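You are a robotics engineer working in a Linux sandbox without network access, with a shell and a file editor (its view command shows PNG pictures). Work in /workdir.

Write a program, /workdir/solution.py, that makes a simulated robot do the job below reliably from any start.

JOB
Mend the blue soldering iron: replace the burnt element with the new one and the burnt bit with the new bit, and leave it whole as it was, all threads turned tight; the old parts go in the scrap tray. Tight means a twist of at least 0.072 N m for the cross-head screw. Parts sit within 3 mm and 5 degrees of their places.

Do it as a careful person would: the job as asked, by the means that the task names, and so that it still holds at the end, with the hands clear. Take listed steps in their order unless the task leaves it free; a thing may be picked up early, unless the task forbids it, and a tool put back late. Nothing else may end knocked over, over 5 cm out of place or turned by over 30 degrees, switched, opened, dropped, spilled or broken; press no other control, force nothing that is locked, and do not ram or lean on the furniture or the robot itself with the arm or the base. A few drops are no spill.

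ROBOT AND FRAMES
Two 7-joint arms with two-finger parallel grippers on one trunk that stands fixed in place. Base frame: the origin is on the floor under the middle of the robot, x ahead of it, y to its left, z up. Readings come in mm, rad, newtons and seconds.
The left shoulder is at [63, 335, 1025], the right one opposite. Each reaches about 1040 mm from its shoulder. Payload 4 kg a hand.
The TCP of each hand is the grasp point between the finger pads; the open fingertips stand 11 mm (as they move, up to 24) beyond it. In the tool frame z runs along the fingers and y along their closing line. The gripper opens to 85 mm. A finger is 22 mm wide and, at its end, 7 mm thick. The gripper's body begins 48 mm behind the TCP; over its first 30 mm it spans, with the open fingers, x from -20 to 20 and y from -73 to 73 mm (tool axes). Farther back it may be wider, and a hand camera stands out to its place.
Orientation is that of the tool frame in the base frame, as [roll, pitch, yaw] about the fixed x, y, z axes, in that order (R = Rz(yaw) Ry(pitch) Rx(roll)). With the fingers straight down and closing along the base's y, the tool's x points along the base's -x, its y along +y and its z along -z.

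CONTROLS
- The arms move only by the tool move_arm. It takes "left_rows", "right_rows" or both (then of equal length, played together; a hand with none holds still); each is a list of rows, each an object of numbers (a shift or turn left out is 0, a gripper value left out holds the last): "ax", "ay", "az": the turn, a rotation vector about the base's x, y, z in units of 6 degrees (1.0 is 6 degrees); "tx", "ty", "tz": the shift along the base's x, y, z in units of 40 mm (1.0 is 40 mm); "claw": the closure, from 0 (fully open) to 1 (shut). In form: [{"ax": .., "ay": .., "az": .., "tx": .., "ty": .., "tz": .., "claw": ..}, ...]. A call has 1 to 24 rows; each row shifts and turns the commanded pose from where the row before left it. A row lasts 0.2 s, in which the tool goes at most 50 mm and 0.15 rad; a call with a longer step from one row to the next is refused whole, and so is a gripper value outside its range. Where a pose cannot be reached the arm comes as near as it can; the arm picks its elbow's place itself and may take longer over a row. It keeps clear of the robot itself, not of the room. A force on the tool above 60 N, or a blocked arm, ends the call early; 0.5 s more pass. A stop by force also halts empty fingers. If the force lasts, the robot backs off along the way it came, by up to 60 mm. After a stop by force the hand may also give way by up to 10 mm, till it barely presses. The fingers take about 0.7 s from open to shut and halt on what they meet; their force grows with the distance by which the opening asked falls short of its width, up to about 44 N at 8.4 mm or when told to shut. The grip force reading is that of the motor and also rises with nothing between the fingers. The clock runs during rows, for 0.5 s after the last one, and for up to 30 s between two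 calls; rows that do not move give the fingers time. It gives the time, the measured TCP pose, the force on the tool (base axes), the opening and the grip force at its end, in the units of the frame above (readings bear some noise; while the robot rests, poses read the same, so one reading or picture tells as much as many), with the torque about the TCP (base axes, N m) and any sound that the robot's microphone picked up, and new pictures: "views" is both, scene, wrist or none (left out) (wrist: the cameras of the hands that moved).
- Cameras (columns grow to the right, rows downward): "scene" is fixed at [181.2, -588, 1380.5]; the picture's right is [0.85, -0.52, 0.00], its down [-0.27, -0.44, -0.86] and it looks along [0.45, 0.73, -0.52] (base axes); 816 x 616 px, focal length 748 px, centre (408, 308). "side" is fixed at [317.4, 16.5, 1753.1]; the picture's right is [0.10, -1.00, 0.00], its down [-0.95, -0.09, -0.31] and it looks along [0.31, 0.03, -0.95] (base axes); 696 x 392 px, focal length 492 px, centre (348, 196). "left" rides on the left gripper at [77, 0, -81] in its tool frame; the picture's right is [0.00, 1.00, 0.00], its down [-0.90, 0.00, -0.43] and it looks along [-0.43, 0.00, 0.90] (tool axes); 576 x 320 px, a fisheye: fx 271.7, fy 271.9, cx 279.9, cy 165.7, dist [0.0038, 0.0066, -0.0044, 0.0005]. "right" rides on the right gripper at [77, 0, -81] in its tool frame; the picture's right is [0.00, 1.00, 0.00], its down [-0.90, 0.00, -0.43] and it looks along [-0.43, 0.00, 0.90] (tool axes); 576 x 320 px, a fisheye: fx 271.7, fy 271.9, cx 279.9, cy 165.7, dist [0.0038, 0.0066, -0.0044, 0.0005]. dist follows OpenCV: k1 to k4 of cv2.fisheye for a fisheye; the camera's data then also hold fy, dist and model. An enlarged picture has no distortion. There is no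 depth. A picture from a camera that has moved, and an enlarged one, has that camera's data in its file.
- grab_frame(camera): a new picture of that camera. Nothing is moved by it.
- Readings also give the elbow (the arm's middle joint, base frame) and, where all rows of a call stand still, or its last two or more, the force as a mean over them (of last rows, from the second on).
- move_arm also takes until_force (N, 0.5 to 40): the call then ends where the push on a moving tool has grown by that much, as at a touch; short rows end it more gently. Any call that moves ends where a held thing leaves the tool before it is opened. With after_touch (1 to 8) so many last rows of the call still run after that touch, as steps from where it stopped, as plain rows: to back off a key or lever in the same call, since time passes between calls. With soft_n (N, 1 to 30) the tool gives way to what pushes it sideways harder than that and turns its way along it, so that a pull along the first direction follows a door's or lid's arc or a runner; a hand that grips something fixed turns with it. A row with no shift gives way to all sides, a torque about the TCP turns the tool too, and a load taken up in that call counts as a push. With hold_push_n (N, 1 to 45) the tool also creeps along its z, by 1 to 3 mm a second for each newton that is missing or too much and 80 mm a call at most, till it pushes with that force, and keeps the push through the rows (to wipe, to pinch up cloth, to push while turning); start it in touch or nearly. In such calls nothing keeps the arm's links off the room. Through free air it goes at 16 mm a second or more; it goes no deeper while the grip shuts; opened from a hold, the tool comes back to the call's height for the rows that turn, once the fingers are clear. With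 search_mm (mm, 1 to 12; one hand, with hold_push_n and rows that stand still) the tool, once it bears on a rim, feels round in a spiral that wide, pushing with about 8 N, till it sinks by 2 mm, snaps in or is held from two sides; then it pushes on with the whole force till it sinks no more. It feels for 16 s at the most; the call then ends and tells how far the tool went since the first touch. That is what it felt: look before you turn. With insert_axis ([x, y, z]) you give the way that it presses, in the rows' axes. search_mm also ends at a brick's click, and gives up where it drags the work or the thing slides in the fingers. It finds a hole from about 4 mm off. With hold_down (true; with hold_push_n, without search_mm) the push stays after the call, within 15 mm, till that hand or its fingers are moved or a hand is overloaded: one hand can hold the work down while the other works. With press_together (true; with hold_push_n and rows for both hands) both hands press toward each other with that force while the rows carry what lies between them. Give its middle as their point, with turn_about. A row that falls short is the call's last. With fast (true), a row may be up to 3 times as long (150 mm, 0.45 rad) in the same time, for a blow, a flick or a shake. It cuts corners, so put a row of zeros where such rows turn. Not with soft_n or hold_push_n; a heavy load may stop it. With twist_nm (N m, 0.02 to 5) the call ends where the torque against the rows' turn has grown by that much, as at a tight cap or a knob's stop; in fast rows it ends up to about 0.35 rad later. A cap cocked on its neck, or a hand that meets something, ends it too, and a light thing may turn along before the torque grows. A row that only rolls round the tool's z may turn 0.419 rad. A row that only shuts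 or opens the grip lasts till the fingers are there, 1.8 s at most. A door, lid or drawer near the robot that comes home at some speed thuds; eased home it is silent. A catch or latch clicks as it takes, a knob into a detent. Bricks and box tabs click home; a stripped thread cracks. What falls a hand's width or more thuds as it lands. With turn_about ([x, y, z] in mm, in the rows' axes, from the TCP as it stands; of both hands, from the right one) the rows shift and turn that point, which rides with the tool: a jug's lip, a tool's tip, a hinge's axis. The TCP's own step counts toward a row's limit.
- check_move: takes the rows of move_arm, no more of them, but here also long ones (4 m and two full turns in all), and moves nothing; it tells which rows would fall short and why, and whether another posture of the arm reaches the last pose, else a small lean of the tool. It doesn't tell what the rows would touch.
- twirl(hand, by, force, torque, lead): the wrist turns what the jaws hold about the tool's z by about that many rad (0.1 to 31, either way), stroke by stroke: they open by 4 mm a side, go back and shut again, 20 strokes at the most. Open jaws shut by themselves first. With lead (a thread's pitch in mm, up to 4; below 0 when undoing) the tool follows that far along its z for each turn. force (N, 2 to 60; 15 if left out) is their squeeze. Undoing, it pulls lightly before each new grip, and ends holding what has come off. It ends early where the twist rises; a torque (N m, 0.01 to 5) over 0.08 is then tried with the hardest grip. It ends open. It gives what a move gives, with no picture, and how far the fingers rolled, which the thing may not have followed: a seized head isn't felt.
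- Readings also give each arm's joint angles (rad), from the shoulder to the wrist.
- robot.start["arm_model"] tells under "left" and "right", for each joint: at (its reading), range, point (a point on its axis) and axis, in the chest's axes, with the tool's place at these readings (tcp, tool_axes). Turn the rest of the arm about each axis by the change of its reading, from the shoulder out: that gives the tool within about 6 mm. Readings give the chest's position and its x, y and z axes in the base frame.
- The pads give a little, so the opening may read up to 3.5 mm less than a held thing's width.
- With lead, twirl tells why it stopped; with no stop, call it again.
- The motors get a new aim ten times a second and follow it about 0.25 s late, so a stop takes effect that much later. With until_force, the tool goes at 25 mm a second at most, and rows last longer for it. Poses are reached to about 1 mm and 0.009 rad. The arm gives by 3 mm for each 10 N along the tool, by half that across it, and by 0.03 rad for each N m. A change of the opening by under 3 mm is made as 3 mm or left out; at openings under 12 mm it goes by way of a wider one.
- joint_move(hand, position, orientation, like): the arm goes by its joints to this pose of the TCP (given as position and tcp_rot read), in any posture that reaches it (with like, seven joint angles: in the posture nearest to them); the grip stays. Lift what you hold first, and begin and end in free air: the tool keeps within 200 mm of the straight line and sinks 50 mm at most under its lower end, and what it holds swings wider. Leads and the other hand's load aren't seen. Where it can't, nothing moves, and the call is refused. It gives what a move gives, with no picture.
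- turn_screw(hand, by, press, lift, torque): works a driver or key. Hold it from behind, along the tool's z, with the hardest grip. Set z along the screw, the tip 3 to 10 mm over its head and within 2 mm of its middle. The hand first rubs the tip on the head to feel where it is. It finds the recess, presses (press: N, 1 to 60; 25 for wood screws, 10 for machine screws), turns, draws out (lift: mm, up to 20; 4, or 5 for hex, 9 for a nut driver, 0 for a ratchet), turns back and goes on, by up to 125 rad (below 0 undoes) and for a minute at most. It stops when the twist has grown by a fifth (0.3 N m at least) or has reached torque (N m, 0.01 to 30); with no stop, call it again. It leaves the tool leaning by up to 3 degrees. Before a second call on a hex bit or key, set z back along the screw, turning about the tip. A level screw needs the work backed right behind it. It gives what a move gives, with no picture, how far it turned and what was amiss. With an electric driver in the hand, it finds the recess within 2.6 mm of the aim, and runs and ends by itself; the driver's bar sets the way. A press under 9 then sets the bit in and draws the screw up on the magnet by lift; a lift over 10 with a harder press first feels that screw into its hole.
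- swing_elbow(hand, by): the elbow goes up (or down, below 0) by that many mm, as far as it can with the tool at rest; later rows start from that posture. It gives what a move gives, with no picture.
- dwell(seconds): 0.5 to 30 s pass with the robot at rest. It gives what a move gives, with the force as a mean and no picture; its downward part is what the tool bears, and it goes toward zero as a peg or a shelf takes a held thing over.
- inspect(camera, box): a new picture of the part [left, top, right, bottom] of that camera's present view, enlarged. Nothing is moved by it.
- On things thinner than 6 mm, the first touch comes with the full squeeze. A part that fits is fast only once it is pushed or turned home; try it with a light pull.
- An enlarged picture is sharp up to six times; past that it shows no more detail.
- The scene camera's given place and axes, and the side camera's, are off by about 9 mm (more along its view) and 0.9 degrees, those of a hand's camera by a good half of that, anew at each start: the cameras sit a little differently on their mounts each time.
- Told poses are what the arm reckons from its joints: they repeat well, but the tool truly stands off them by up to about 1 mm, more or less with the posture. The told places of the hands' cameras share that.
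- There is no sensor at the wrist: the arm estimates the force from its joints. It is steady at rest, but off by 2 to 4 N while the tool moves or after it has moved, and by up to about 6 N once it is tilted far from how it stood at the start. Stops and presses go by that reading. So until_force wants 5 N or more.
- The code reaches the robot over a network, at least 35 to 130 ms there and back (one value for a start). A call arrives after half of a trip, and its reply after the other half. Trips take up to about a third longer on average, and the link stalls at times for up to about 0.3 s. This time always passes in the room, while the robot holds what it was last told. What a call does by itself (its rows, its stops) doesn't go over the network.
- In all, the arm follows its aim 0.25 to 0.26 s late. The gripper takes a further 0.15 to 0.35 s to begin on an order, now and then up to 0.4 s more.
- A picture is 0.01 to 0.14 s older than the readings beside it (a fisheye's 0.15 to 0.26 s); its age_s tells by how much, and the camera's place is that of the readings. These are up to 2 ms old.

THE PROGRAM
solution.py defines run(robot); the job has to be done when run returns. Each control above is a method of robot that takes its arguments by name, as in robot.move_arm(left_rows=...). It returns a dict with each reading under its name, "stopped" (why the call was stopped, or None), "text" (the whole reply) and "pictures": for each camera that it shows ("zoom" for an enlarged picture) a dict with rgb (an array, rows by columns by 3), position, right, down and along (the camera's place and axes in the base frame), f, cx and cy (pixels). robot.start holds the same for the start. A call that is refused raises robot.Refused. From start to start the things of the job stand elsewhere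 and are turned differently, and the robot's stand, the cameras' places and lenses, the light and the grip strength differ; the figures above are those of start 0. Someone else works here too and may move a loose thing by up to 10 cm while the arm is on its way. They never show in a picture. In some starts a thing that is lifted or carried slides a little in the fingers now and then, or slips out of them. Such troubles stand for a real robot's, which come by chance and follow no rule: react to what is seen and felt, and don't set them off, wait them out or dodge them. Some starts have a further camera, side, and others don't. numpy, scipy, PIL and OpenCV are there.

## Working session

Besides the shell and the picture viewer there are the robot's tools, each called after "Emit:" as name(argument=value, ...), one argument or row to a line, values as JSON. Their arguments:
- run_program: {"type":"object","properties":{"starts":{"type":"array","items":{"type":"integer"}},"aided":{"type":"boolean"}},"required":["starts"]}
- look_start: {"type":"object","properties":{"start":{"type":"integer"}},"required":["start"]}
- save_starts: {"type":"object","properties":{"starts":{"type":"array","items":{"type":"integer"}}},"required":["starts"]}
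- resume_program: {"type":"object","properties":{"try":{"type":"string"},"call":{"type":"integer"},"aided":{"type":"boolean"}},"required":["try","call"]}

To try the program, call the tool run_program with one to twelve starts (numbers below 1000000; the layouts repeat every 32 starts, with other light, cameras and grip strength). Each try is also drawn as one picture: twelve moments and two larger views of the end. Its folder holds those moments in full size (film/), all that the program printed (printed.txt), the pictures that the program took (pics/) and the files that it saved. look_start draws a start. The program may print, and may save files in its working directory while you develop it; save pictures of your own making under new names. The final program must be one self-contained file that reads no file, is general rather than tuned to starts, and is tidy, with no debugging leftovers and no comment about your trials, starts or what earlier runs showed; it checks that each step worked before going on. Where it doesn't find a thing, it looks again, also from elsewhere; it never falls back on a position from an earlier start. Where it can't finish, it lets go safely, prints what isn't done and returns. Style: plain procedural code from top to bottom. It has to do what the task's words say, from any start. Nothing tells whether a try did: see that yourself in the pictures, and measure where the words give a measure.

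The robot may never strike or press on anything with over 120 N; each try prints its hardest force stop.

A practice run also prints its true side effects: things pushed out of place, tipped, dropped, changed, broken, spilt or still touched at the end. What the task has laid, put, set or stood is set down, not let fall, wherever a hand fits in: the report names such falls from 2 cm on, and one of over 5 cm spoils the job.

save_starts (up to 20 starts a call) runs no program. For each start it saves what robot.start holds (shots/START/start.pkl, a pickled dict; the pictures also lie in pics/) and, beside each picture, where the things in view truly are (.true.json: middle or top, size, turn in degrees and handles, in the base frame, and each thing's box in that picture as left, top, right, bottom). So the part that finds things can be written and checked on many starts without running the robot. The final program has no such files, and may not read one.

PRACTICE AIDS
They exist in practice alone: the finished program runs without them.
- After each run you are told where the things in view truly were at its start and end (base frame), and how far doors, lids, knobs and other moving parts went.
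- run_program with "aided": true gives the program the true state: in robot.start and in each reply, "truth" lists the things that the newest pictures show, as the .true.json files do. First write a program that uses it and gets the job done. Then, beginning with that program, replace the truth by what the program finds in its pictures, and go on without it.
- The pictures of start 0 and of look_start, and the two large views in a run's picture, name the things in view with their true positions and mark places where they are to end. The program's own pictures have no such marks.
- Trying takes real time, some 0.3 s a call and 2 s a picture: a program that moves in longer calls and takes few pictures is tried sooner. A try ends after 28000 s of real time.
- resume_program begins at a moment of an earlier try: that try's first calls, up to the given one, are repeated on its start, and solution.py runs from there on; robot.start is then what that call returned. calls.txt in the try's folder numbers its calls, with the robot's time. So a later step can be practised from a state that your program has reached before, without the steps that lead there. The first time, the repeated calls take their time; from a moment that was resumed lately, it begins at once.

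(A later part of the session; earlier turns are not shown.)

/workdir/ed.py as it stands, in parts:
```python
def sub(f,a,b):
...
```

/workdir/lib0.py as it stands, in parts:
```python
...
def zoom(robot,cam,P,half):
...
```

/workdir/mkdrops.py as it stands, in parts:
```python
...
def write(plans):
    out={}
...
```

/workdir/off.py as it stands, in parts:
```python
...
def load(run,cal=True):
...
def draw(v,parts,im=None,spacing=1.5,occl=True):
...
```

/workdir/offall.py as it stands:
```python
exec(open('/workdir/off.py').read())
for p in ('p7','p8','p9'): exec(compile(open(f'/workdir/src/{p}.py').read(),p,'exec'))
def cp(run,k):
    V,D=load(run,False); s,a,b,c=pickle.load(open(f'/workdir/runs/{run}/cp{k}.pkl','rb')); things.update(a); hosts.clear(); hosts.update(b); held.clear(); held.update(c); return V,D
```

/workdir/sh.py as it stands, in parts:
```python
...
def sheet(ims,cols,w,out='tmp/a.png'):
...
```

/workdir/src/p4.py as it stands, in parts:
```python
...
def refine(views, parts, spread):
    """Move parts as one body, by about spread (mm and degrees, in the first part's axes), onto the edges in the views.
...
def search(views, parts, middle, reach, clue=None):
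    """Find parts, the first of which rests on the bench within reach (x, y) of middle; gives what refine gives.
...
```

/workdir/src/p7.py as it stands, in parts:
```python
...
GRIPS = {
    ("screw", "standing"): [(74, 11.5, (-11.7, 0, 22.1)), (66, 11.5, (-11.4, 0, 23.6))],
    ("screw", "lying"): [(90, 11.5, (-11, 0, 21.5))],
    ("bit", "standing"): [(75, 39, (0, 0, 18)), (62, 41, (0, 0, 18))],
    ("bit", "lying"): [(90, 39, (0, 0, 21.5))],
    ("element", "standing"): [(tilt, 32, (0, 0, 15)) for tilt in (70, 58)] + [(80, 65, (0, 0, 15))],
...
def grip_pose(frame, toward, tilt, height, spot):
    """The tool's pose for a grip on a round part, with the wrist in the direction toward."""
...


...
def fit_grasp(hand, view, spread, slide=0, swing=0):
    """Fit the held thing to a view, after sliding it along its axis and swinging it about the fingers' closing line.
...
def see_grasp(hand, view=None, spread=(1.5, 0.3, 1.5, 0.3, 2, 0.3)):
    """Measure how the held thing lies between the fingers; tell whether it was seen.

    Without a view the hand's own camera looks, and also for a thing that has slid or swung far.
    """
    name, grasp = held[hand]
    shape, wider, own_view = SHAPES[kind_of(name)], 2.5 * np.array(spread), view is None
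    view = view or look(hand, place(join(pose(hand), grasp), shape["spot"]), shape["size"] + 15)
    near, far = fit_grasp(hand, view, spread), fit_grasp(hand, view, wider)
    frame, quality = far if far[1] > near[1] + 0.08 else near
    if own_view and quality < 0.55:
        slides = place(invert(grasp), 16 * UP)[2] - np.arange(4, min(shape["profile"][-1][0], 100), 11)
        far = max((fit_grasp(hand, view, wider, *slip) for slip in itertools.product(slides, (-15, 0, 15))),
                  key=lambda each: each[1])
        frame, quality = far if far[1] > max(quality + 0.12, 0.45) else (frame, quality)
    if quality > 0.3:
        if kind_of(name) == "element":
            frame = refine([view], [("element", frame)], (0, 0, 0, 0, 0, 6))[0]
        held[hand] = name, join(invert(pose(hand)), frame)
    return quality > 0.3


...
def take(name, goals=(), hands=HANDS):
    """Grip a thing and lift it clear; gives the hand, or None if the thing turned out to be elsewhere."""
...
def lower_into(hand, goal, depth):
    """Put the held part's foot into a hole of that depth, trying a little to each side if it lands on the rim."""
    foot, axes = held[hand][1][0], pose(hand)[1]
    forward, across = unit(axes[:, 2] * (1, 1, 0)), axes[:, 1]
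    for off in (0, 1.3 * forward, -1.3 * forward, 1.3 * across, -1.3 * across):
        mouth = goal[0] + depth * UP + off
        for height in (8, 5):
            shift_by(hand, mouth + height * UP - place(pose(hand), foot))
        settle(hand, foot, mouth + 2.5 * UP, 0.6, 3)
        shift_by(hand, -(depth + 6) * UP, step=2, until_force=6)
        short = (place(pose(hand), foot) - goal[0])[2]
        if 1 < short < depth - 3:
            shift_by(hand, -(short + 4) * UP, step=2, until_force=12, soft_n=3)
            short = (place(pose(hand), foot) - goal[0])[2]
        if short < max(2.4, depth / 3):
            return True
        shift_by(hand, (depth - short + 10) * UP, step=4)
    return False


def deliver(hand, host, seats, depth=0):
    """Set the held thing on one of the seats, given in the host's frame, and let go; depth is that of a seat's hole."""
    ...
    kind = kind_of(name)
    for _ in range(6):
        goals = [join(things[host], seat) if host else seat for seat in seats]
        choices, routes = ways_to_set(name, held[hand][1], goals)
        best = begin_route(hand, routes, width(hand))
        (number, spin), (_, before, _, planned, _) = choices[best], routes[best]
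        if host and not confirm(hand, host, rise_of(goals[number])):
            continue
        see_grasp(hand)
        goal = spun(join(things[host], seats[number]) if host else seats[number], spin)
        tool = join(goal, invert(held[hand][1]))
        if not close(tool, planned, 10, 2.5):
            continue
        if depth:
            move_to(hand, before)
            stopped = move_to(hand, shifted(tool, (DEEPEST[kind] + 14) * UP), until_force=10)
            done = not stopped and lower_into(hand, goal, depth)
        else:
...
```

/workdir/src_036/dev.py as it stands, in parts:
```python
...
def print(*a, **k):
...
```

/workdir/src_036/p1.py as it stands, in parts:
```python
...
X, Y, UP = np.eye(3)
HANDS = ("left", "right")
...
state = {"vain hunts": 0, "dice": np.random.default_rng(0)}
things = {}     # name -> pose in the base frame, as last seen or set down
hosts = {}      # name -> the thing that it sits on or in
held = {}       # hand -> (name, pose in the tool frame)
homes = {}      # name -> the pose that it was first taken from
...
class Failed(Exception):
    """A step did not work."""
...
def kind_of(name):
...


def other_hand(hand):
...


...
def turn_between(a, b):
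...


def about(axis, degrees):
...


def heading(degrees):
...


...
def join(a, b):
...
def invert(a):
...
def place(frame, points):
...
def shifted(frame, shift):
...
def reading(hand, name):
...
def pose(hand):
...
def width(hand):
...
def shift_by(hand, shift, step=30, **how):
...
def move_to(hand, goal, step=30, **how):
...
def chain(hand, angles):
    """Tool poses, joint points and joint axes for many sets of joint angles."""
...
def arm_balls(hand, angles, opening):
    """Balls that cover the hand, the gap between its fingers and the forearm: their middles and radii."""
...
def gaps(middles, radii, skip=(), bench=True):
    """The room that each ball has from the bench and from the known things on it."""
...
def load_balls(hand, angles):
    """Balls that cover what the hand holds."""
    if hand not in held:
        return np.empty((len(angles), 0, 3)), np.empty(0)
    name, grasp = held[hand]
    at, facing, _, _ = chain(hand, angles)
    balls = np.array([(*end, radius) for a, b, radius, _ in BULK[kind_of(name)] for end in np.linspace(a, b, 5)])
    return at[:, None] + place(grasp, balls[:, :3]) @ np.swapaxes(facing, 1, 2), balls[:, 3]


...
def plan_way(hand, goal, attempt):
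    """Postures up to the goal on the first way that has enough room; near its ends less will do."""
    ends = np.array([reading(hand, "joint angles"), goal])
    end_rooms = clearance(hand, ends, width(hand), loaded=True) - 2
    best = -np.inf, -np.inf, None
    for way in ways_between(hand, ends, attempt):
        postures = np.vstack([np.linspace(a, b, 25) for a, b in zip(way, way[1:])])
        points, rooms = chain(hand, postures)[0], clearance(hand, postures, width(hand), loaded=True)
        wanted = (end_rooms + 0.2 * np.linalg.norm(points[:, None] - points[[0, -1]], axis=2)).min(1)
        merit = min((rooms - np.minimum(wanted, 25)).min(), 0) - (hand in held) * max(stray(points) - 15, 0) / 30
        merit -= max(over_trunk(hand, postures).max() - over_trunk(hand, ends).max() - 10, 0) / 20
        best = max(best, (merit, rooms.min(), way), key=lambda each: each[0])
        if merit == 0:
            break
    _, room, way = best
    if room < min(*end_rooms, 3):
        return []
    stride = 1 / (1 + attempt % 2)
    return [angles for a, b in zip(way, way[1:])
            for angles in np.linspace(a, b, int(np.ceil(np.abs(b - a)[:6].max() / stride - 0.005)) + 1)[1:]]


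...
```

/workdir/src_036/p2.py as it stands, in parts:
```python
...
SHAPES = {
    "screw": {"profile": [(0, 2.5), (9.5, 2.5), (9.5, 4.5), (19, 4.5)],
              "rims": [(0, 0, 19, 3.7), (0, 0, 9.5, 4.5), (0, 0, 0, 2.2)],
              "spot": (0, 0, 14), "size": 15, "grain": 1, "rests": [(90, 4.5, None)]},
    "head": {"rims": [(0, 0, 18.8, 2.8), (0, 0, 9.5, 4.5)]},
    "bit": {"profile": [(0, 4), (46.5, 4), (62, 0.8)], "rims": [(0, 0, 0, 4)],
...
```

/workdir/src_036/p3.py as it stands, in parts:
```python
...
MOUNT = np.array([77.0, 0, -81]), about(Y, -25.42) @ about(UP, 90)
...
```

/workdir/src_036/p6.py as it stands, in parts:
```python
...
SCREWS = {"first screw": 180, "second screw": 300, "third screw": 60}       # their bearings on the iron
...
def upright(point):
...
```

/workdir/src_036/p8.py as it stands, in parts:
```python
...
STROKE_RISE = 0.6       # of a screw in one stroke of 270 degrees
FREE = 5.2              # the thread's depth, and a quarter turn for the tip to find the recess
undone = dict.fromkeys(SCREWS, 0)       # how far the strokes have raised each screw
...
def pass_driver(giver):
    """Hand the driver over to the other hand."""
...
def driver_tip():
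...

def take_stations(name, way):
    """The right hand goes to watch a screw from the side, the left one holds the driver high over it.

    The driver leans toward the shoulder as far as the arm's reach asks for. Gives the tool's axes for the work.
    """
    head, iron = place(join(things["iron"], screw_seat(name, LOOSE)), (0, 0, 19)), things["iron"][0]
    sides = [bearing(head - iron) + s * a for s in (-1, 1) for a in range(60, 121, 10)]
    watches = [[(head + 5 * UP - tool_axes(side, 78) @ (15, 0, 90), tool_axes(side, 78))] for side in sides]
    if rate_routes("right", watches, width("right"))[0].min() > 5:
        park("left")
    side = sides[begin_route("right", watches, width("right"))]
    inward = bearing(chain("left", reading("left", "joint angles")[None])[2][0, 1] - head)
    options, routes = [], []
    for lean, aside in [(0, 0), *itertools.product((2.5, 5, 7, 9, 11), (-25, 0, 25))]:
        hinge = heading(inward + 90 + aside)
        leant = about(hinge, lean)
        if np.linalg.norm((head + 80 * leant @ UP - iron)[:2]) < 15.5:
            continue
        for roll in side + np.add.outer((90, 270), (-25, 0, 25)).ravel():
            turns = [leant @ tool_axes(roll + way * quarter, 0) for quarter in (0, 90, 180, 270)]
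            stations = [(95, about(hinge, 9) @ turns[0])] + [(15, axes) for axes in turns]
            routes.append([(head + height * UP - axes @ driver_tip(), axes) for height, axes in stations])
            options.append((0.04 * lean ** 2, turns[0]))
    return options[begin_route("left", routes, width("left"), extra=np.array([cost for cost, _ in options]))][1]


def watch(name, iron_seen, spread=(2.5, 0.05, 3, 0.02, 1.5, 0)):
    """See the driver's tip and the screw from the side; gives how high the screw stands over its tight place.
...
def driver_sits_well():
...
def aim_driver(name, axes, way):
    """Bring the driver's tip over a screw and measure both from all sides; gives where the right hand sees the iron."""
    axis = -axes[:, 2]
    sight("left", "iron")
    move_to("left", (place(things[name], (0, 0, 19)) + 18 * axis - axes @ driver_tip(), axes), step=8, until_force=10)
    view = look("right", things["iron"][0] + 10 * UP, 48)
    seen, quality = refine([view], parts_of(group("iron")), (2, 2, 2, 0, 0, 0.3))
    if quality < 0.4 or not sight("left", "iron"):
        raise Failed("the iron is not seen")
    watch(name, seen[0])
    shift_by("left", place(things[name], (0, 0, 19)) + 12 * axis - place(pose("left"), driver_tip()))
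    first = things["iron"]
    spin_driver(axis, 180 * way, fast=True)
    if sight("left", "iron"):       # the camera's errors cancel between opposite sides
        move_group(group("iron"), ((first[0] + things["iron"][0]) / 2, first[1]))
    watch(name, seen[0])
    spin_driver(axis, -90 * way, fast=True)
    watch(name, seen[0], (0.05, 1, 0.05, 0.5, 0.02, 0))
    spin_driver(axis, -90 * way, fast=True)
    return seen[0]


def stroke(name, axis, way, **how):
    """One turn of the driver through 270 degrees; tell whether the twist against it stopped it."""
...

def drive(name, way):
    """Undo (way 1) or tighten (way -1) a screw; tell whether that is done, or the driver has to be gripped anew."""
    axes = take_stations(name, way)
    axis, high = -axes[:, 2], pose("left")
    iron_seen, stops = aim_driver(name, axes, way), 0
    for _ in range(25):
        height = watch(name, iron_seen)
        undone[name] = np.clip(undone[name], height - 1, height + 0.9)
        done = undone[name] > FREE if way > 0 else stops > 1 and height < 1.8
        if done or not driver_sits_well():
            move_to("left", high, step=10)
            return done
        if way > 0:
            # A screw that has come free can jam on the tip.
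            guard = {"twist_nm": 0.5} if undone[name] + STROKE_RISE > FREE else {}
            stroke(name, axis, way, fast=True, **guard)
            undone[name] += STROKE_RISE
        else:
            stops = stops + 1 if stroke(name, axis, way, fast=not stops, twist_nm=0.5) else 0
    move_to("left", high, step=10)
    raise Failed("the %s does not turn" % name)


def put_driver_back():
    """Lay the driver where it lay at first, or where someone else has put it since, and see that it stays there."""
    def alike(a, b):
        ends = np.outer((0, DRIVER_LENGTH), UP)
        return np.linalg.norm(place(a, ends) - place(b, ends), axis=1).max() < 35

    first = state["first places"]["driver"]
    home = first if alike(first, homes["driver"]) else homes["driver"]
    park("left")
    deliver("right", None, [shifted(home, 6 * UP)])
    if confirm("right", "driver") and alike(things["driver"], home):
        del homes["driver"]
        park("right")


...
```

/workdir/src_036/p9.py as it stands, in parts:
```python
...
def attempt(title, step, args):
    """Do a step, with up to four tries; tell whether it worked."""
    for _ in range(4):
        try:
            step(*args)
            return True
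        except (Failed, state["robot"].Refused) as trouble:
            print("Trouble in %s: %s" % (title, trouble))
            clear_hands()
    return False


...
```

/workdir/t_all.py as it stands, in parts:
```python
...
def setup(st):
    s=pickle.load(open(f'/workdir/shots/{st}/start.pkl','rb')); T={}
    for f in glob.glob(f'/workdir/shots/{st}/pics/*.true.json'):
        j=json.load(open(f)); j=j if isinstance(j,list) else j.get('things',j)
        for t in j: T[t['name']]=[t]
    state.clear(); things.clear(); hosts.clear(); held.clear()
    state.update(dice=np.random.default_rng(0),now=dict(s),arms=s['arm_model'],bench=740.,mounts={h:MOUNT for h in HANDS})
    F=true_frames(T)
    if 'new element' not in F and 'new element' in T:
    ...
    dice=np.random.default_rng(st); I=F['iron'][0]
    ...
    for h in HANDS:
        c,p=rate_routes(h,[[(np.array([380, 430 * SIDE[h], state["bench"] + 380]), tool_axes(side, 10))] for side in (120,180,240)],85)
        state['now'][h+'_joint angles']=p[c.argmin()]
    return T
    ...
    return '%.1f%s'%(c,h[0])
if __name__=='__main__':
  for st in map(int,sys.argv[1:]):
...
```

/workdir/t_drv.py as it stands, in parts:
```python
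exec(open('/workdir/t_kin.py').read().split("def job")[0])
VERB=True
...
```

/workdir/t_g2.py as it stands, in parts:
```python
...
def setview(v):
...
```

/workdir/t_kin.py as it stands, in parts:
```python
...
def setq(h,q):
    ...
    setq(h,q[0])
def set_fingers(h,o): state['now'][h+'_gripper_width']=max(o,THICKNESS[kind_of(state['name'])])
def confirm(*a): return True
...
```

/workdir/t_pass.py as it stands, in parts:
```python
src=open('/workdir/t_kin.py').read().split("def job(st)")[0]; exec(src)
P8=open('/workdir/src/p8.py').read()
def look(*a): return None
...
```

```bash
cd /workdir; python - <<'E'
from ed import sub
sub('p1','''    """Balls that cover what the hand holds."""''','''    """Balls that cover what the hand holds, even if it has swung a little between the fingers."""''')
sub('p1','''    return at[:, None] + place(grasp, balls[:, :3]) @ np.swapaxes(facing, 1, 2), balls[:, 3]
''','''    middles = place(grasp, balls[:, :3])
    return at[:, None] + middles @ np.swapaxes(facing, 1, 2), balls[:, 3] + 0.1 * np.linalg.norm(middles, axis=1)
''')
sub('p1','''    stride = 1 / (1 + attempt % 2)
''','''    stride = (0.7 if hand in held else 1) / (1 + attempt % 2)       # only short steps keep to the planned way
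''')
sub('p1','np.abs(b - a)[:6].max() / stride','np.abs(b - a).max() / stride')
sub('p7','''    """Measure how the held thing lies between the fingers; tell whether it was seen.

    Without a view the hand's own camera looks, and also for a thing that has slid or swung far.
    """
    name, grasp = held[hand]
    shape, wider, own_view = SHAPES[kind_of(name)], 2.5 * np.array(spread), view is None
''','''    """Measure how the held thing lies between the fingers; tell whether it was seen."""
    name, grasp = held[hand]
    shape, wider = SHAPES[kind_of(name)], 2.5 * np.array(spread)
''')
sub('p7','''    if own_view and quality < 0.55:
        slides = place(invert(grasp), 16 * UP)[2] - np.arange(4, min(shape["profile"][-1][0], 100), 11)
        far = max((fit_grasp(hand, view, wider, *slip) for slip in itertools.product(slides, (-15, 0, 15))),
                  key=lambda each: each[1])
        frame, quality = far if far[1] > max(quality + 0.12, 0.45) else (frame, quality)
    if quality > 0.3:
        if kind_of(name) == "element":
            frame = refine([view], [("element", frame)], (0, 0, 0, 0, 0, 6))[0]
        held[hand]''','''    if kind_of(name) == "element":      # its long tube can slide far without falling out
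        slips = itertools.product(place(invert(grasp), 16 * UP)[2] - np.arange(20, 105, 8), (-15, 0, 15))
        far = max((fit_grasp(hand, view, wider, *slip) for slip in slips), key=lambda each: each[1])
        frame, quality = far if far[1] > quality + 0.1 else (frame, quality)
        frame = refine([view], [("element", frame)], (0, 0, 0, 0, 0, 6))[0]
    if quality > 0.3:
        held[hand]''')
sub('p7','''    foot, axes = held[hand][1][0], pose(hand)[1]
''','''    def short():
        return (place(pose(hand), foot) - goal[0])[2]

    foot, axes = held[hand][1][0], pose(hand)[1]
''')
sub('p7','''        short = (place(pose(hand), foot) - goal[0])[2]
        if 1 < short < depth - 3:
            shift_by(hand, -(short + 4) * UP, step=2, until_force=12, soft_n=3)
            short = (place(pose(hand), foot) - goal[0])[2]
        if short < max(2.4, depth / 3):
            return True
        shift_by(hand, (depth - short + 10) * UP, step=4)
''','''        if short() < -2.5:      # nothing has held it up yet
            shift_by(hand, -10 * UP, step=2, until_force=6)
        elif 1 < short() < depth - 3:
            shift_by(hand, -(short() + 4) * UP, step=2, until_force=12, soft_n=3)
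        if -9 < short() < max(2.4, depth / 3, depth - 7):
            return True
        shift_by(hand, (depth - short() + 10) * UP, step=4)
''')
sub('p7','''        see_grasp(hand)
        goal = spun''','''        if not see_grasp(hand) and depth:
            continue
        goal = spun''')
sub('p8','''FREE = 5.2 ''','''BERTH = 8               # the tip comes down so far outside a screw, to keep off the element's tube
FREE = 5.2 ''')
sub('p8','''            stations = [(95, about(hinge, 9) @ turns[0])] + [(15, axes) for axes in turns]
            routes.append([(head + height * UP - axes @ driver_tip(), axes) for height, axes in stations])
''','''            poses = [(95 * UP + berth(name), about(hinge, 9) @ turns[0])] + [(15 * UP, axes) for axes in turns]
            routes.append([(head + offset - axes @ driver_tip(), axes) for offset, axes in poses])
''')
sub('p8','''def take_stations(''','''def berth(name):
    return BERTH * things["iron"][1] @ heading(SCREWS[name])


def take_stations(''')
sub('p8','''    move_to("left", (place(things[name], (0, 0, 19)) + 18 * axis - axes @ driver_tip(), axes), step=8, until_force=10)
''','''    beside = place(things[name], (0, 0, 19)) + 18 * axis + berth(name)
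    if move_to("left", (beside - axes @ driver_tip(), axes), step=8, until_force=10):
        raise Failed("the driver has met something over the %s" % name)
''')
s=open('src/p8.py').read()
a=s.index('def drive(name'); b=s.index('def put_driver_back')
s=s[:a]+'''def work_screw(name, axes, way):
    """Make strokes until the screw is undone or tight; tell whether it is, or the driver has to be gripped anew."""
    axis, iron_seen, stops = -axes[:, 2], aim_driver(name, axes, way), 0
    for _ in range(25):
        height = watch(name, iron_seen)
        undone[name] = np.clip(undone[name], height - 1, height + 0.9)
        done = undone[name] > FREE if way > 0 else stops > 1 and height < 1.8
        if done or not driver_sits_well():
            return done
        if way > 0:
            # A screw that has come free can jam on the tip.
            guard = {"twist_nm": 0.5} if undone[name] + STROKE_RISE > FREE else {}
            stroke(name, axis, way, fast=True, **guard)
            undone[name] += STROKE_RISE
        else:
            stops = stops + 1 if stroke(name, axis, way, fast=not stops, twist_nm=0.5) else 0
    raise Failed("the %s does not turn" % name)


def drive(name, way):
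    """Undo (way 1) or tighten (way -1) a screw, beginning and ending high over it; tell whether that is done."""
    axes = take_stations(name, way)
    high = pose("left")
    if not see_grasp("left"):
        raise Failed("the driver is not seen in the hand")
    try:
        return driver_sits_well() and work_screw(name, axes, way)
    finally:
        move_to("left", high, step=10)


'''+s[b:]
open('src/p8.py','w').write(s)
sub('p9','''with up to four tries; tell whether it worked."""
    for _ in range(4):''','''with up to six tries; tell whether it worked."""
    for _ in range(6):''')
E
awk 'length>120{print FILENAME": "FNR}' src/p[1-9].py
cat > t_g5.py <<'E'
exec(open('/workdir/t_g2.py').read().split('def job')[0])
def test(tag,v):
    setview(v); h=v['hand']; g0=held[h][1]; t=time.time(); ok=see_grasp(h,v); g=held[h][1]
    print(tag,ok,'foot moved',(g[0]-g0[0])@g0[1],'turn',np.degrees(turn_between(g0[1],g[1]))@g0[1],'t %.0f'%(time.time()-t),flush=True)
    return draw(v,[('element',join(v['tool'],g))],spacing=3)
ims=[]
for run in sorted(glob.glob('runs/03[0-4]*/D.pkl')):
    run=run.split('/')[1]; V,D=load(run,False); V={v['n']:v for v in V}
    for l in open(f'runs/{run}/log.txt'):
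        m=re.search(r"fit#(\d+) v \[(\d+)\] \['pivot', 'element'\] q ([\d.]+)",l)
        if m and int(m[2]) in V and V[int(m[2])]['hand'] in V[int(m[2])]['held']:
            v=V.pop(int(m[2]))
            if 'element' not in v['held'][v['hand']][0]: continue
            im=test('%s %s'%(run,v['n']),v)
            if (run,v['n'])==('030_start30',722): ims.append(im)
# the slid element of 1003, with the nominal mount
F=sorted(glob.glob('runs/035_start1003/pics/*zoom.png'),key=lambda f:int(os.path.basename(f).split('_')[0])); C=[int(l.split()[0]) for l in open('runs/035_start1003/calls.txt') if 'inspect' in l]
f=dict(zip(C,F))[580]; p=json.load(open(f[:-3]+'json')); A=Rotation.from_matrix(np.array([p[k] for k in('right','down','along')]).T).as_matrix()
state['mounts']={h:MOUNT for h in HANDS}; tool=join((np.array(p['position']),A),invert(MOUNT))
for grip in GRIPS['element','standing'][:2]:
    g=join(invert(grip_pose(upright((0,0,0)),X,*grip)),upright((0,0,0)))
    v=dict(hand='left',tool=tool,opening=18.,f=p['f'],centre=np.array([p['cx'],p['cy']])-.5,rgb=cv2.imread(f)[...,::-1].copy(),things={},held={'left':('new element',g)})
    ims.append(test('1003',v))
sheet(ims,3,530,'tmp/a.png')
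E
timeout 500 python t_g5.py
```

```text
030_start30 722 True foot moved [  0.75  15.54 -25.43] turn [10.77 -0.25 -0.59] t 4
030_start30 748 True foot moved [-0.28 -0.19  0.11] turn [ 0.17 -0.62  0.45] t 4
030_start38 570 True foot moved [-0.18  0.67 -1.77] turn [ 0.71  0.17 -0.39] t 4
030_start38 596 True foot moved [-0.38 -0.53 -0.98] turn [-0.64  0.51  0.54] t 4
030_start48 549 True foot moved [-0.01  0.69 -1.23] turn [ 0.59 -0.02 -0.15] t 4
030_start48 581 True foot moved [ 0.56 -0.09  0.23] turn [-0.2  -0.51  1.15] t 4
030_start48 606 True foot moved [-1.29  0.34 -0.35] turn [0.06 0.28 0.67] t 4
031_start28 683 True foot moved [ 1.87  0.63 -1.47] turn [ 0.5  -1.22  0.23] t 4
031_start4 895 True foot moved [ 0.12  0.19 -0.05] turn [ 0.32 -0.47 -0.26] t 4
032_start13 1496 True foot moved [-0.53 -0.22  0.23] turn [-0.03 -0.09 -0.25] t 4
032_start13 1499 True foot moved [-0.01 -0.06  0.01] turn [-0.04 -0.02 -0.13] t 4
032_start18 757 True foot moved [-0.12 -0.04 -0.81] turn [ 0.12 -0.25 -0.56] t 4
032_start7 4585 True foot moved [ 0.26  0.1  -1.33] turn [ 0.21 -0.77  0.13] t 4
032_start7 4630 True foot moved [-0.3  -0.56 -0.14] turn [-0.77  0.59  0.79] t 4
033_start18 884 True foot moved [ 0.16  0.02 -0.31] turn [-0.07 -0.72  0.97] t 4
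033_start18 967 True foot moved [-0.17 -0.12  0.01] turn [0.16 0.02 1.36] t 4
033_start26 745 True foot moved [ 0.1  -0.61 -0.94] turn [0.93 0.33 0.76] t 4
033_start26 847 True foot moved [ 0.03 -0.04 -0.71] turn [ 0.13 -0.39 -2.91] t 4
033_start26 850 True foot moved [ 0.07 -0.04 -0.06] turn [-0.04  0.02 -1.43] t 4
033_start7 762 True foot moved [-0.06  0.17 -0.55] turn [-0.53  2.68 -1.23] t 4
033_start7 765 True foot moved [-0.01 -0.03 -0.06] turn [-0.05  0.13 -0.41] t 4
034_start27 592 True foot moved [-0.3   1.24 -1.98] turn [0.72 0.23 0.32] t 4
034_start27 639 True foot moved [ 0.63 -0.07 -0.26] turn [-0.14 -0.97  0.77] t 4
034_start3 748 True foot moved [-0.18 -0.01 -0.39] turn [ 0.18 -0.33 -0.14] t 4
034_start3 867 True foot moved [ 1.08 -0.39 -1.97] turn [-0.39  0.15  2.16] t 4
034_start3 870 True foot moved [ 0.47 -0.17 -0.7 ] turn [-0.04  0.43  0.35] t 4
034_start5 768 True foot moved [-0.24  0.08 -0.45] turn [ 0.24  0.47 -1.79] t 4
034_start5 793 True foot moved [-0.84 -0.21  0.11] turn [ 0.43 -0.59 -0.14] t 4
1003 True foot moved [  7.42  -1.48 -57.7 ] turn [-0.22 -5.6   0.27] t 3
1003 True foot moved [ 25.72  -1.52 -53.32] turn [ -0.27 -17.17   0.18] t 3
```

View /workdir/tmp/a.png

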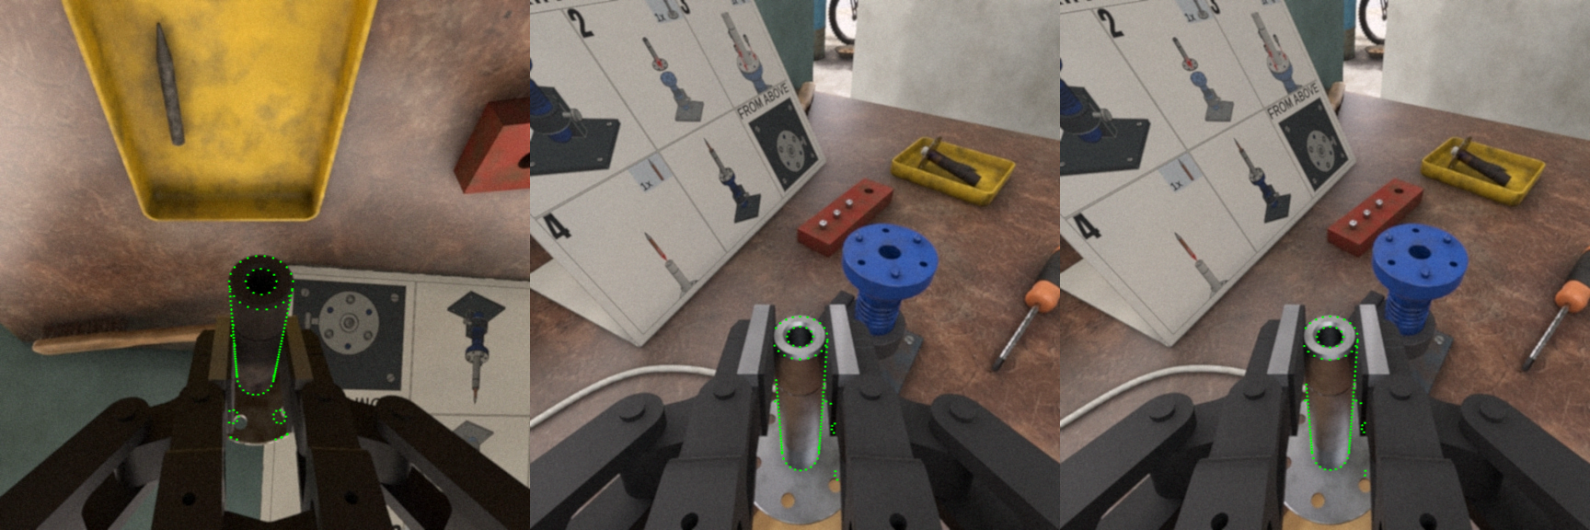

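```bash
cd /workdir; cat t_all.py | head -40; cat > t_drv3.py <<'E'
exec(open('/workdir/t_kin.py').read().split("def job")[0])
ROOM=[]
def joint_step(h,q):
    q0=reading(h,'joint angles'); L=np.linspace(q0,q,15)
    if h in held:
        at,fa,_,_=chain(h,L); B=at[:,None]+place(held[h][1],np.outer(np.linspace(104,204,6),UP))@np.swapaxes(fa,1,2)
        o=other_hand(h); th,rad=arm_balls(o,reading(o,'joint angles')[None],width(o))
        if h=='left': ROOM.append((gaps(B,3).min(),(np.linalg.norm(B[:,:,None]-th[0],axis=-1)-rad).min()))
    state['n']+=1; state['dq']+=np.abs(q-q0).max(); setq(h,q); return True
def refine(views,parts,spread): return parts[0][1],1
def look(*a): return None
def set_fingers(h,o): state['now'][h+'_gripper_width']=max(o,28)
_park=park
def park(h): state['parks']+=h in held; _park(h)
def job(st):
    setup(st); homes.clear(); state['name']='driver'; state.update(n=0,dq=0,parks=0); ROOM.clear(); out=[]
    for h in HANDS: setq(h,reading(h,'joint angles'))
    things.setdefault('driver',(np.array([470,-313,757.]),about(UP,95)@about(Y,91.8)))
    things.pop('old bit'); hosts.pop('old bit'); t=time.time()
    try:
        for way in (1,-1):
            take('driver',hands=['right']); pass_driver('right')
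            for name in SCREWS: out.append(np.degrees(np.arccos(-take_stations(name,way)[2,2])).round())
            pass_driver('left'); park('left'); deliver('right',None,[shifted(homes['driver'],6*UP)]); things['driver']=homes['driver']; park('right')
    except Failed as e: out.append(e); held.clear()
    print(st,things['iron'][0][:2].round(),[str(o) for o in out],'room',np.min(ROOM,0).round(),'steps',state['n'],'dq %.0f'%state['dq'],'parks',state['parks'],'t %.0f'%(time.time()-t),flush=True)
if __name__=='__main__':
    with Pool(2) as P: P.map(job,[int(a) for a in sys.argv[1:]],1)
E
timeout 570 python t_drv3.py 0 1 2 3 5 6 7 9 11 17 27 10 
```

```text
exec(open('/workdir/offall.py').read())
import warnings; warnings.simplefilter('ignore')
def setup(st):
    s=pickle.load(open(f'/workdir/shots/{st}/start.pkl','rb')); T={}
    for f in glob.glob(f'/workdir/shots/{st}/pics/*.true.json'):
        j=json.load(open(f)); j=j if isinstance(j,list) else j.get('things',j)
        for t in j: T[t['name']]=[t]
    state.clear(); things.clear(); hosts.clear(); held.clear()
    state.update(dice=np.random.default_rng(0),now=dict(s),arms=s['arm_model'],bench=740.,mounts={h:MOUNT for h in HANDS})
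    F=true_frames(T)
    if 'new element' not in F and 'new element' in T:
        t=T['new element'][0]; R=about(UP,t['yaw'])@about(Y,103.5); F['new element']=(np.array(t['centre'])-R[:,2]*49-UP*8,R)
    dice=np.random.default_rng(st); I=F['iron'][0]
    F.setdefault('rack',(np.array([dice.uniform(630,770),I[1]-dice.uniform(130,200),740]),about(UP,dice.uniform(-125,-50))))
    F.setdefault('spares',(np.array([dice.uniform(525,750),I[1]+dice.uniform(180,290),740]),about(UP,dice.uniform(-125,-50))))
    things.update(F); things['leaflet']=upright((I[0]+LEAFLET_GAP,I[1],740))
    put_on('old element','iron',upright(ELEMENT_SEAT)); put_on('old bit','iron',upright(BIT_SEAT))
    for n in SCREWS: put_on(n,'iron',screw_seat(n,LOOSE))
    if 'spares' in things: put_on('new bit','spares',upright(SPARE_BIT_SEAT))
    for h in HANDS:
        c,p=rate_routes(h,[[(np.array([380, 430 * SIDE[h], state["bench"] + 380]), tool_axes(side, 10))] for side in (120,180,240)],85)
        state['now'][h+'_joint angles']=p[c.argmin()]
    return T
def step(name,host,seats,depth=0):
    if name not in things or host not in things: return '%s: n/a'%name[:7]
    c,h,g,_=choose_grip(name,[join(things[host],s) for s in seats],HANDS)
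    hosts.pop(name,None); things[name]=join(things[host],seats[0])
    if depth: hosts[name]=host
    return '%.1f%s'%(c,h[0])
if __name__=='__main__':
  for st in map(int,sys.argv[1:]):
    T=setup(st); t=time.time()
    out=[step('old bit','tray',tray_seats('bit',-30))]
    out.append('drv %.1f'%choose_grip('driver',(),['right'])[0] if 'driver' in things else 'n/a')
    for n,x in zip(SCREWS,(-60,-30,0)): out.append(step(n,'rack',[upright((x,0,12.5))],9.5))
    out.append(step("old element", "tray", tray_seats("element", 14)))
    out.append(step("new element", "iron", [upright(ELEMENT_SEAT)], 10.5))
    for n in reversed(SCREWS): out.append(step(n,'iron',[screw_seat(n,LOOSE)],4.5))
    out.append(step("new bit", "iron", [upright(BIT_SEAT)], 22.5))
    print(st,things['iron'][0][:2],things['rack'][0][:2].round(),out,'%.0fs'%(time.time()-t),flush=True)
0 [625. 120.] ['0.0', '2.0', '3.0', '5.0', '2.0', '2.0'] room [27. 60.] steps 133 dq 71 parks 0 t 19
1 [575. 120.] ['0.0', 'nan', '0.0', '2.0', '0.0', '0.0'] room [27. 74.] steps 142 dq 80 parks 0 t 24
2 [625.  20.] ['2.0', '5.0', '5.0', '5.0', '5.0', '5.0'] room [26. 43.] steps 146 dq 79 parks 0 t 21
3 [675.  70.] ['5.0', '9.0', '7.0', '5.0', '9.0', '7.0'] room [27. 44.] steps 136 dq 75 parks 0 t 19
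5 [625. -30.] ['5.0', '9.0', '9.0', '7.0', '9.0', '7.0'] room [27. 42.] steps 141 dq 77 parks 0 t 20
6 [675. 120.] ['2.0', '5.0', '5.0', '5.0', '5.0', '5.0'] room [27. 56.] steps 139 dq 77 parks 0 t 19
7 [625.  70.] ['2.0', '5.0', '5.0', '2.0', '5.0', '2.0'] room [27. 44.] steps 131 dq 73 parks 0 t 19
9 [575.  70.] ['0.0', 'nan', '3.0', '2.0', '2.0', '0.0'] room [27. 44.] steps 152 dq 83 parks 0 t 28
11 [575.  20.] ['0.0', '2.0', '5.0', '5.0', '2.0', '2.0'] room [27. 43.] steps 137 dq 78 parks 0 t 27
17 [575. -30.] ['2.0', '5.0', '7.0', '5.0', '5.0', '2.0'] room [26. 42.] steps 158 dq 93 parks 0 t 34
27 [625. 170.] ['0.0', '2.0', '3.0', '2.0', '2.0', '0.0'] room [27. 56.] steps 146 dq 78 parks 0 t 23
10 [625.  20.] ['2.0', '5.0', '5.0', '5.0', '5.0', '5.0'] room [26. 43.] steps 145 dq 79 parks 0 t 21
```

```bash
cd /workdir; timeout 560 python t_kin.py 0 1 2 3 5 6 7 9 11 13 14 15 17 27; cat src/p[1-9].py > solution.py; python -c "import ast;ast.parse(open('solution.py').read())"; mkdir -p src_044; cp src/p[1-9].py solution.py src_044/
```

```text
failed []
scrapping the burnt bit          stray   2 max  13  z 1056 len  634 dq 1.8 steps 4.4 t 3
taking out the first screw       stray   0 max   0  z  980 len  490 dq 1.8 steps 4.6 t 6
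taking out the second screw      stray   0 max   0  z  929 len  251 dq 0.3 steps 1.2 t 3
taking out the third screw       stray   0 max   0  z 1035 len  764 dq 3.4 steps 7.1 t 5
scrapping the burnt element      stray   0 max   2  z  967 len  481 dq 1.7 steps 5.3 t 4
fitting the new element          stray   3 max  28  z  963 len  402 dq 1.5 steps 4.2 t 5
fitting the new bit              stray   0 max   0  z  951 len  213 dq 0.6 steps 1.7 t 7
ALL [  0.68 983.1  462.27   1.59   4.08   4.56] stray>40: 0.0
```

```bash
cd /workdir && cat src/p[1-9].py | diff - solution.py && wc solution.py && python3 -c "import ast;ast.parse(open('solution.py').read())" && ls runs | tail -5
```

```text
 1812 11725 89060 solution.py
039_start2
040_start2
041_start2
042_start2
043_start2
```

Emit:
run_program(
  starts=[1005,1006,1007,1008],
)

```text
start 1005: the program ran to its end; ended at 2273 s after 1156 calls; force stops 0; side effects: none; picture: runs/044_start1005/film.png
truly, at the start (base frame, mm): new element middle [450.0, 312.0, 789.0], turned -77.0 degrees; new bit middle [652.0, 305.0, 777.0], turned -95.0 degrees; cross-head screw middle [586.0, 101.0, 882.0], turned -90.0 degrees; cross-head screw middle [586.0, 139.0, 882.0], turned -90.0 degrees; cross-head screw middle [553.0, 120.0, 882.0], turned -90.0 degrees; burnt element middle [575.0, 120.0, 918.0], turned -90.0 degrees; burnt bit middle [575.0, 120.0, 977.0], turned -90.0 degrees; iron scrap top [702.0, -274.0, 744.0], turned -80.0 degrees; cross screwdriver middle [552.0, -87.0, 755.0], turned 90.0 degrees; screw block middle [669.0, -32.0, 751.0], turned -63.0 degrees
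truly, at the end (base frame, mm): new element middle [575.0, 120.0, 918.0], turned -90.0 degrees; new bit middle [576.0, 120.0, 977.0], turned -79.0 degrees; cross-head screw middle [586.0, 101.0, 882.0], turned 84.0 degrees; cross-head screw middle [586.0, 139.0, 882.0], turned 70.0 degrees; cross-head screw middle [553.0, 120.0, 882.0], turned 51.0 degrees; burnt element middle [701.0, -267.0, 764.0], turned -119.0 degrees; burnt bit middle [709.0, -305.0, 748.0], turned 101.0 degrees; iron scrap top [703.0, -275.0, 744.0], turned -80.0 degrees
The iron is mended.

start 1006: the program ran to its end; ended at 2280 s after 1171 calls; force stops 0; side effects: none; picture: runs/044_start1006/film.png
truly, at the start (base frame, mm): new element middle [479.0, 197.0, 789.0], turned -102.0 degrees; new bit middle [480.0, 274.0, 777.0], turned -65.0 degrees; cross-head screw middle [586.0, 101.0, 882.0], turned -90.0 degrees; cross-head screw middle [586.0, 139.0, 882.0], turned -90.0 degrees; cross-head screw middle [553.0, 120.0, 882.0], turned -90.0 degrees; burnt element middle [575.0, 120.0, 918.0], turned -90.0 degrees; burnt bit middle [575.0, 120.0, 977.0], turned -90.0 degrees; iron scrap top [662.0, -170.0, 744.0], turned -118.0 degrees; cross screwdriver middle [507.0, 7.0, 755.0], turned 82.0 degrees; scrap tray middle [662.0, -170.0, 752.0], turned -118.0 degrees
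truly, at the end (base frame, mm): new element middle [575.0, 120.0, 918.0], turned -90.0 degrees; new bit middle [575.0, 120.0, 977.0], turned -54.0 degrees; cross-head screw middle [586.0, 101.0, 882.0], turned 103.0 degrees; cross-head screw middle [586.0, 139.0, 882.0], turned 97.0 degrees; cross-head screw middle [553.0, 120.0, 882.0], turned 166.0 degrees; burnt element middle [656.0, -182.0, 764.0], turned -155.0 degrees; burnt bit middle [678.0, -147.0, 748.0], turned 61.0 degrees; iron scrap top [663.0, -170.0, 744.0], turned -118.0 degrees; spares block middle [461.0, 315.0, 751.0], turned -65.0 degrees
The iron is mended.

start 1007: the program ran to its end; ended at 2298 s after 1157 calls; force stops 0; side effects: none; picture: runs/044_start1007/film.png
truly, at the start (base frame, mm): new element middle [506.0, 82.0, 789.0], turned -114.0 degrees; new bit middle [581.0, 217.0, 777.0], turned -121.0 degrees; cross-head screw middle [636.0, 39.0, 882.0], turned -90.0 degrees; cross-head screw middle [603.0, 20.0, 882.0], turned -90.0 degrees; burnt element middle [625.0, 20.0, 918.0], turned -90.0 degrees; burnt bit middle [625.0, 20.0, 977.0], turned -90.0 degrees; iron scrap top [693.0, -293.0, 744.0], turned -60.0 degrees; cross screwdriver middle [521.0, -218.0, 755.0], turned 112.0 degrees
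truly, at the end (base frame, mm): new element middle [625.0, 20.0, 918.0], turned -90.0 degrees; new bit middle [625.0, 20.0, 977.0], turned -108.0 degrees; cross-head screw middle [636.0, 1.0, 882.0], turned 52.0 degrees; cross-head screw middle [636.0, 39.0, 882.0], turned 70.0 degrees; cross-head screw middle [603.0, 20.0, 882.0], turned 63.0 degrees; burnt element middle [691.0, -290.0, 764.0], turned 123.0 degrees; burnt bit middle [710.0, -322.0, 748.0], turned 121.0 degrees; iron scrap top [694.0, -293.0, 744.0], turned -60.0 degrees; cross screwdriver middle [518.0, -217.0, 755.0], turned 111.0 degrees
The iron is mended.

start 1008: the program ran to its end; ended at 3067 s after 1629 calls; force stops 1, the hardest at 60 N; side effects: none; picture: runs/044_start1008/film.png
truly, at the start (base frame, mm): new element middle [433.0, 223.0, 760.0], turned 81.0 degrees; new bit middle [522.0, 296.0, 777.0], turned -74.0 degrees; cross-head screw middle [586.0, 101.0, 882.0], turned -90.0 degrees; cross-head screw middle [586.0, 139.0, 882.0], turned -90.0 degrees; cross-head screw middle [553.0, 120.0, 882.0], turned -90.0 degrees; burnt element middle [575.0, 120.0, 918.0], turned -90.0 degrees; burnt bit middle [575.0, 120.0, 977.0], turned -90.0 degrees; iron scrap top [641.0, -285.0, 744.0], turned -107.0 degrees; cross screwdriver middle [461.0, -32.0, 755.0], turned 94.0 degrees; screw block middle [536.0, -80.0, 751.0], turned -95.0 degrees; scrap tray middle [641.0, -285.0, 752.0], turned -107.0 degrees
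truly, at the end (base frame, mm): new element middle [575.0, 120.0, 918.0], turned -90.0 degrees; new bit middle [575.0, 120.0, 977.0], turned -66.0 degrees; cross-head screw middle [586.0, 101.0, 882.0], turned 76.0 degrees; cross-head screw middle [586.0, 139.0, 882.0], turned -18.0 degrees; cross-head screw middle [553.0, 120.0, 882.0], turned 85.0 degrees; burnt element middle [644.0, -269.0, 764.0], turned -146.0 degrees; burnt bit middle [633.0, -309.0, 748.0], turned -107.0 degrees; iron scrap top [642.0, -285.0, 744.0], turned -106.0 degrees; spares block middle [510.0, 339.0, 751.0], turned -74.0 degrees
Trouble in undoing the screws: the first screw or the driver's tip is not seen
Trouble in taking out the third screw: the third screw does not come off
Trouble in taking out the third screw: the third screw does not come off
Trouble in taking out the third screw: the third screw does not come off
The iron is mended.
```

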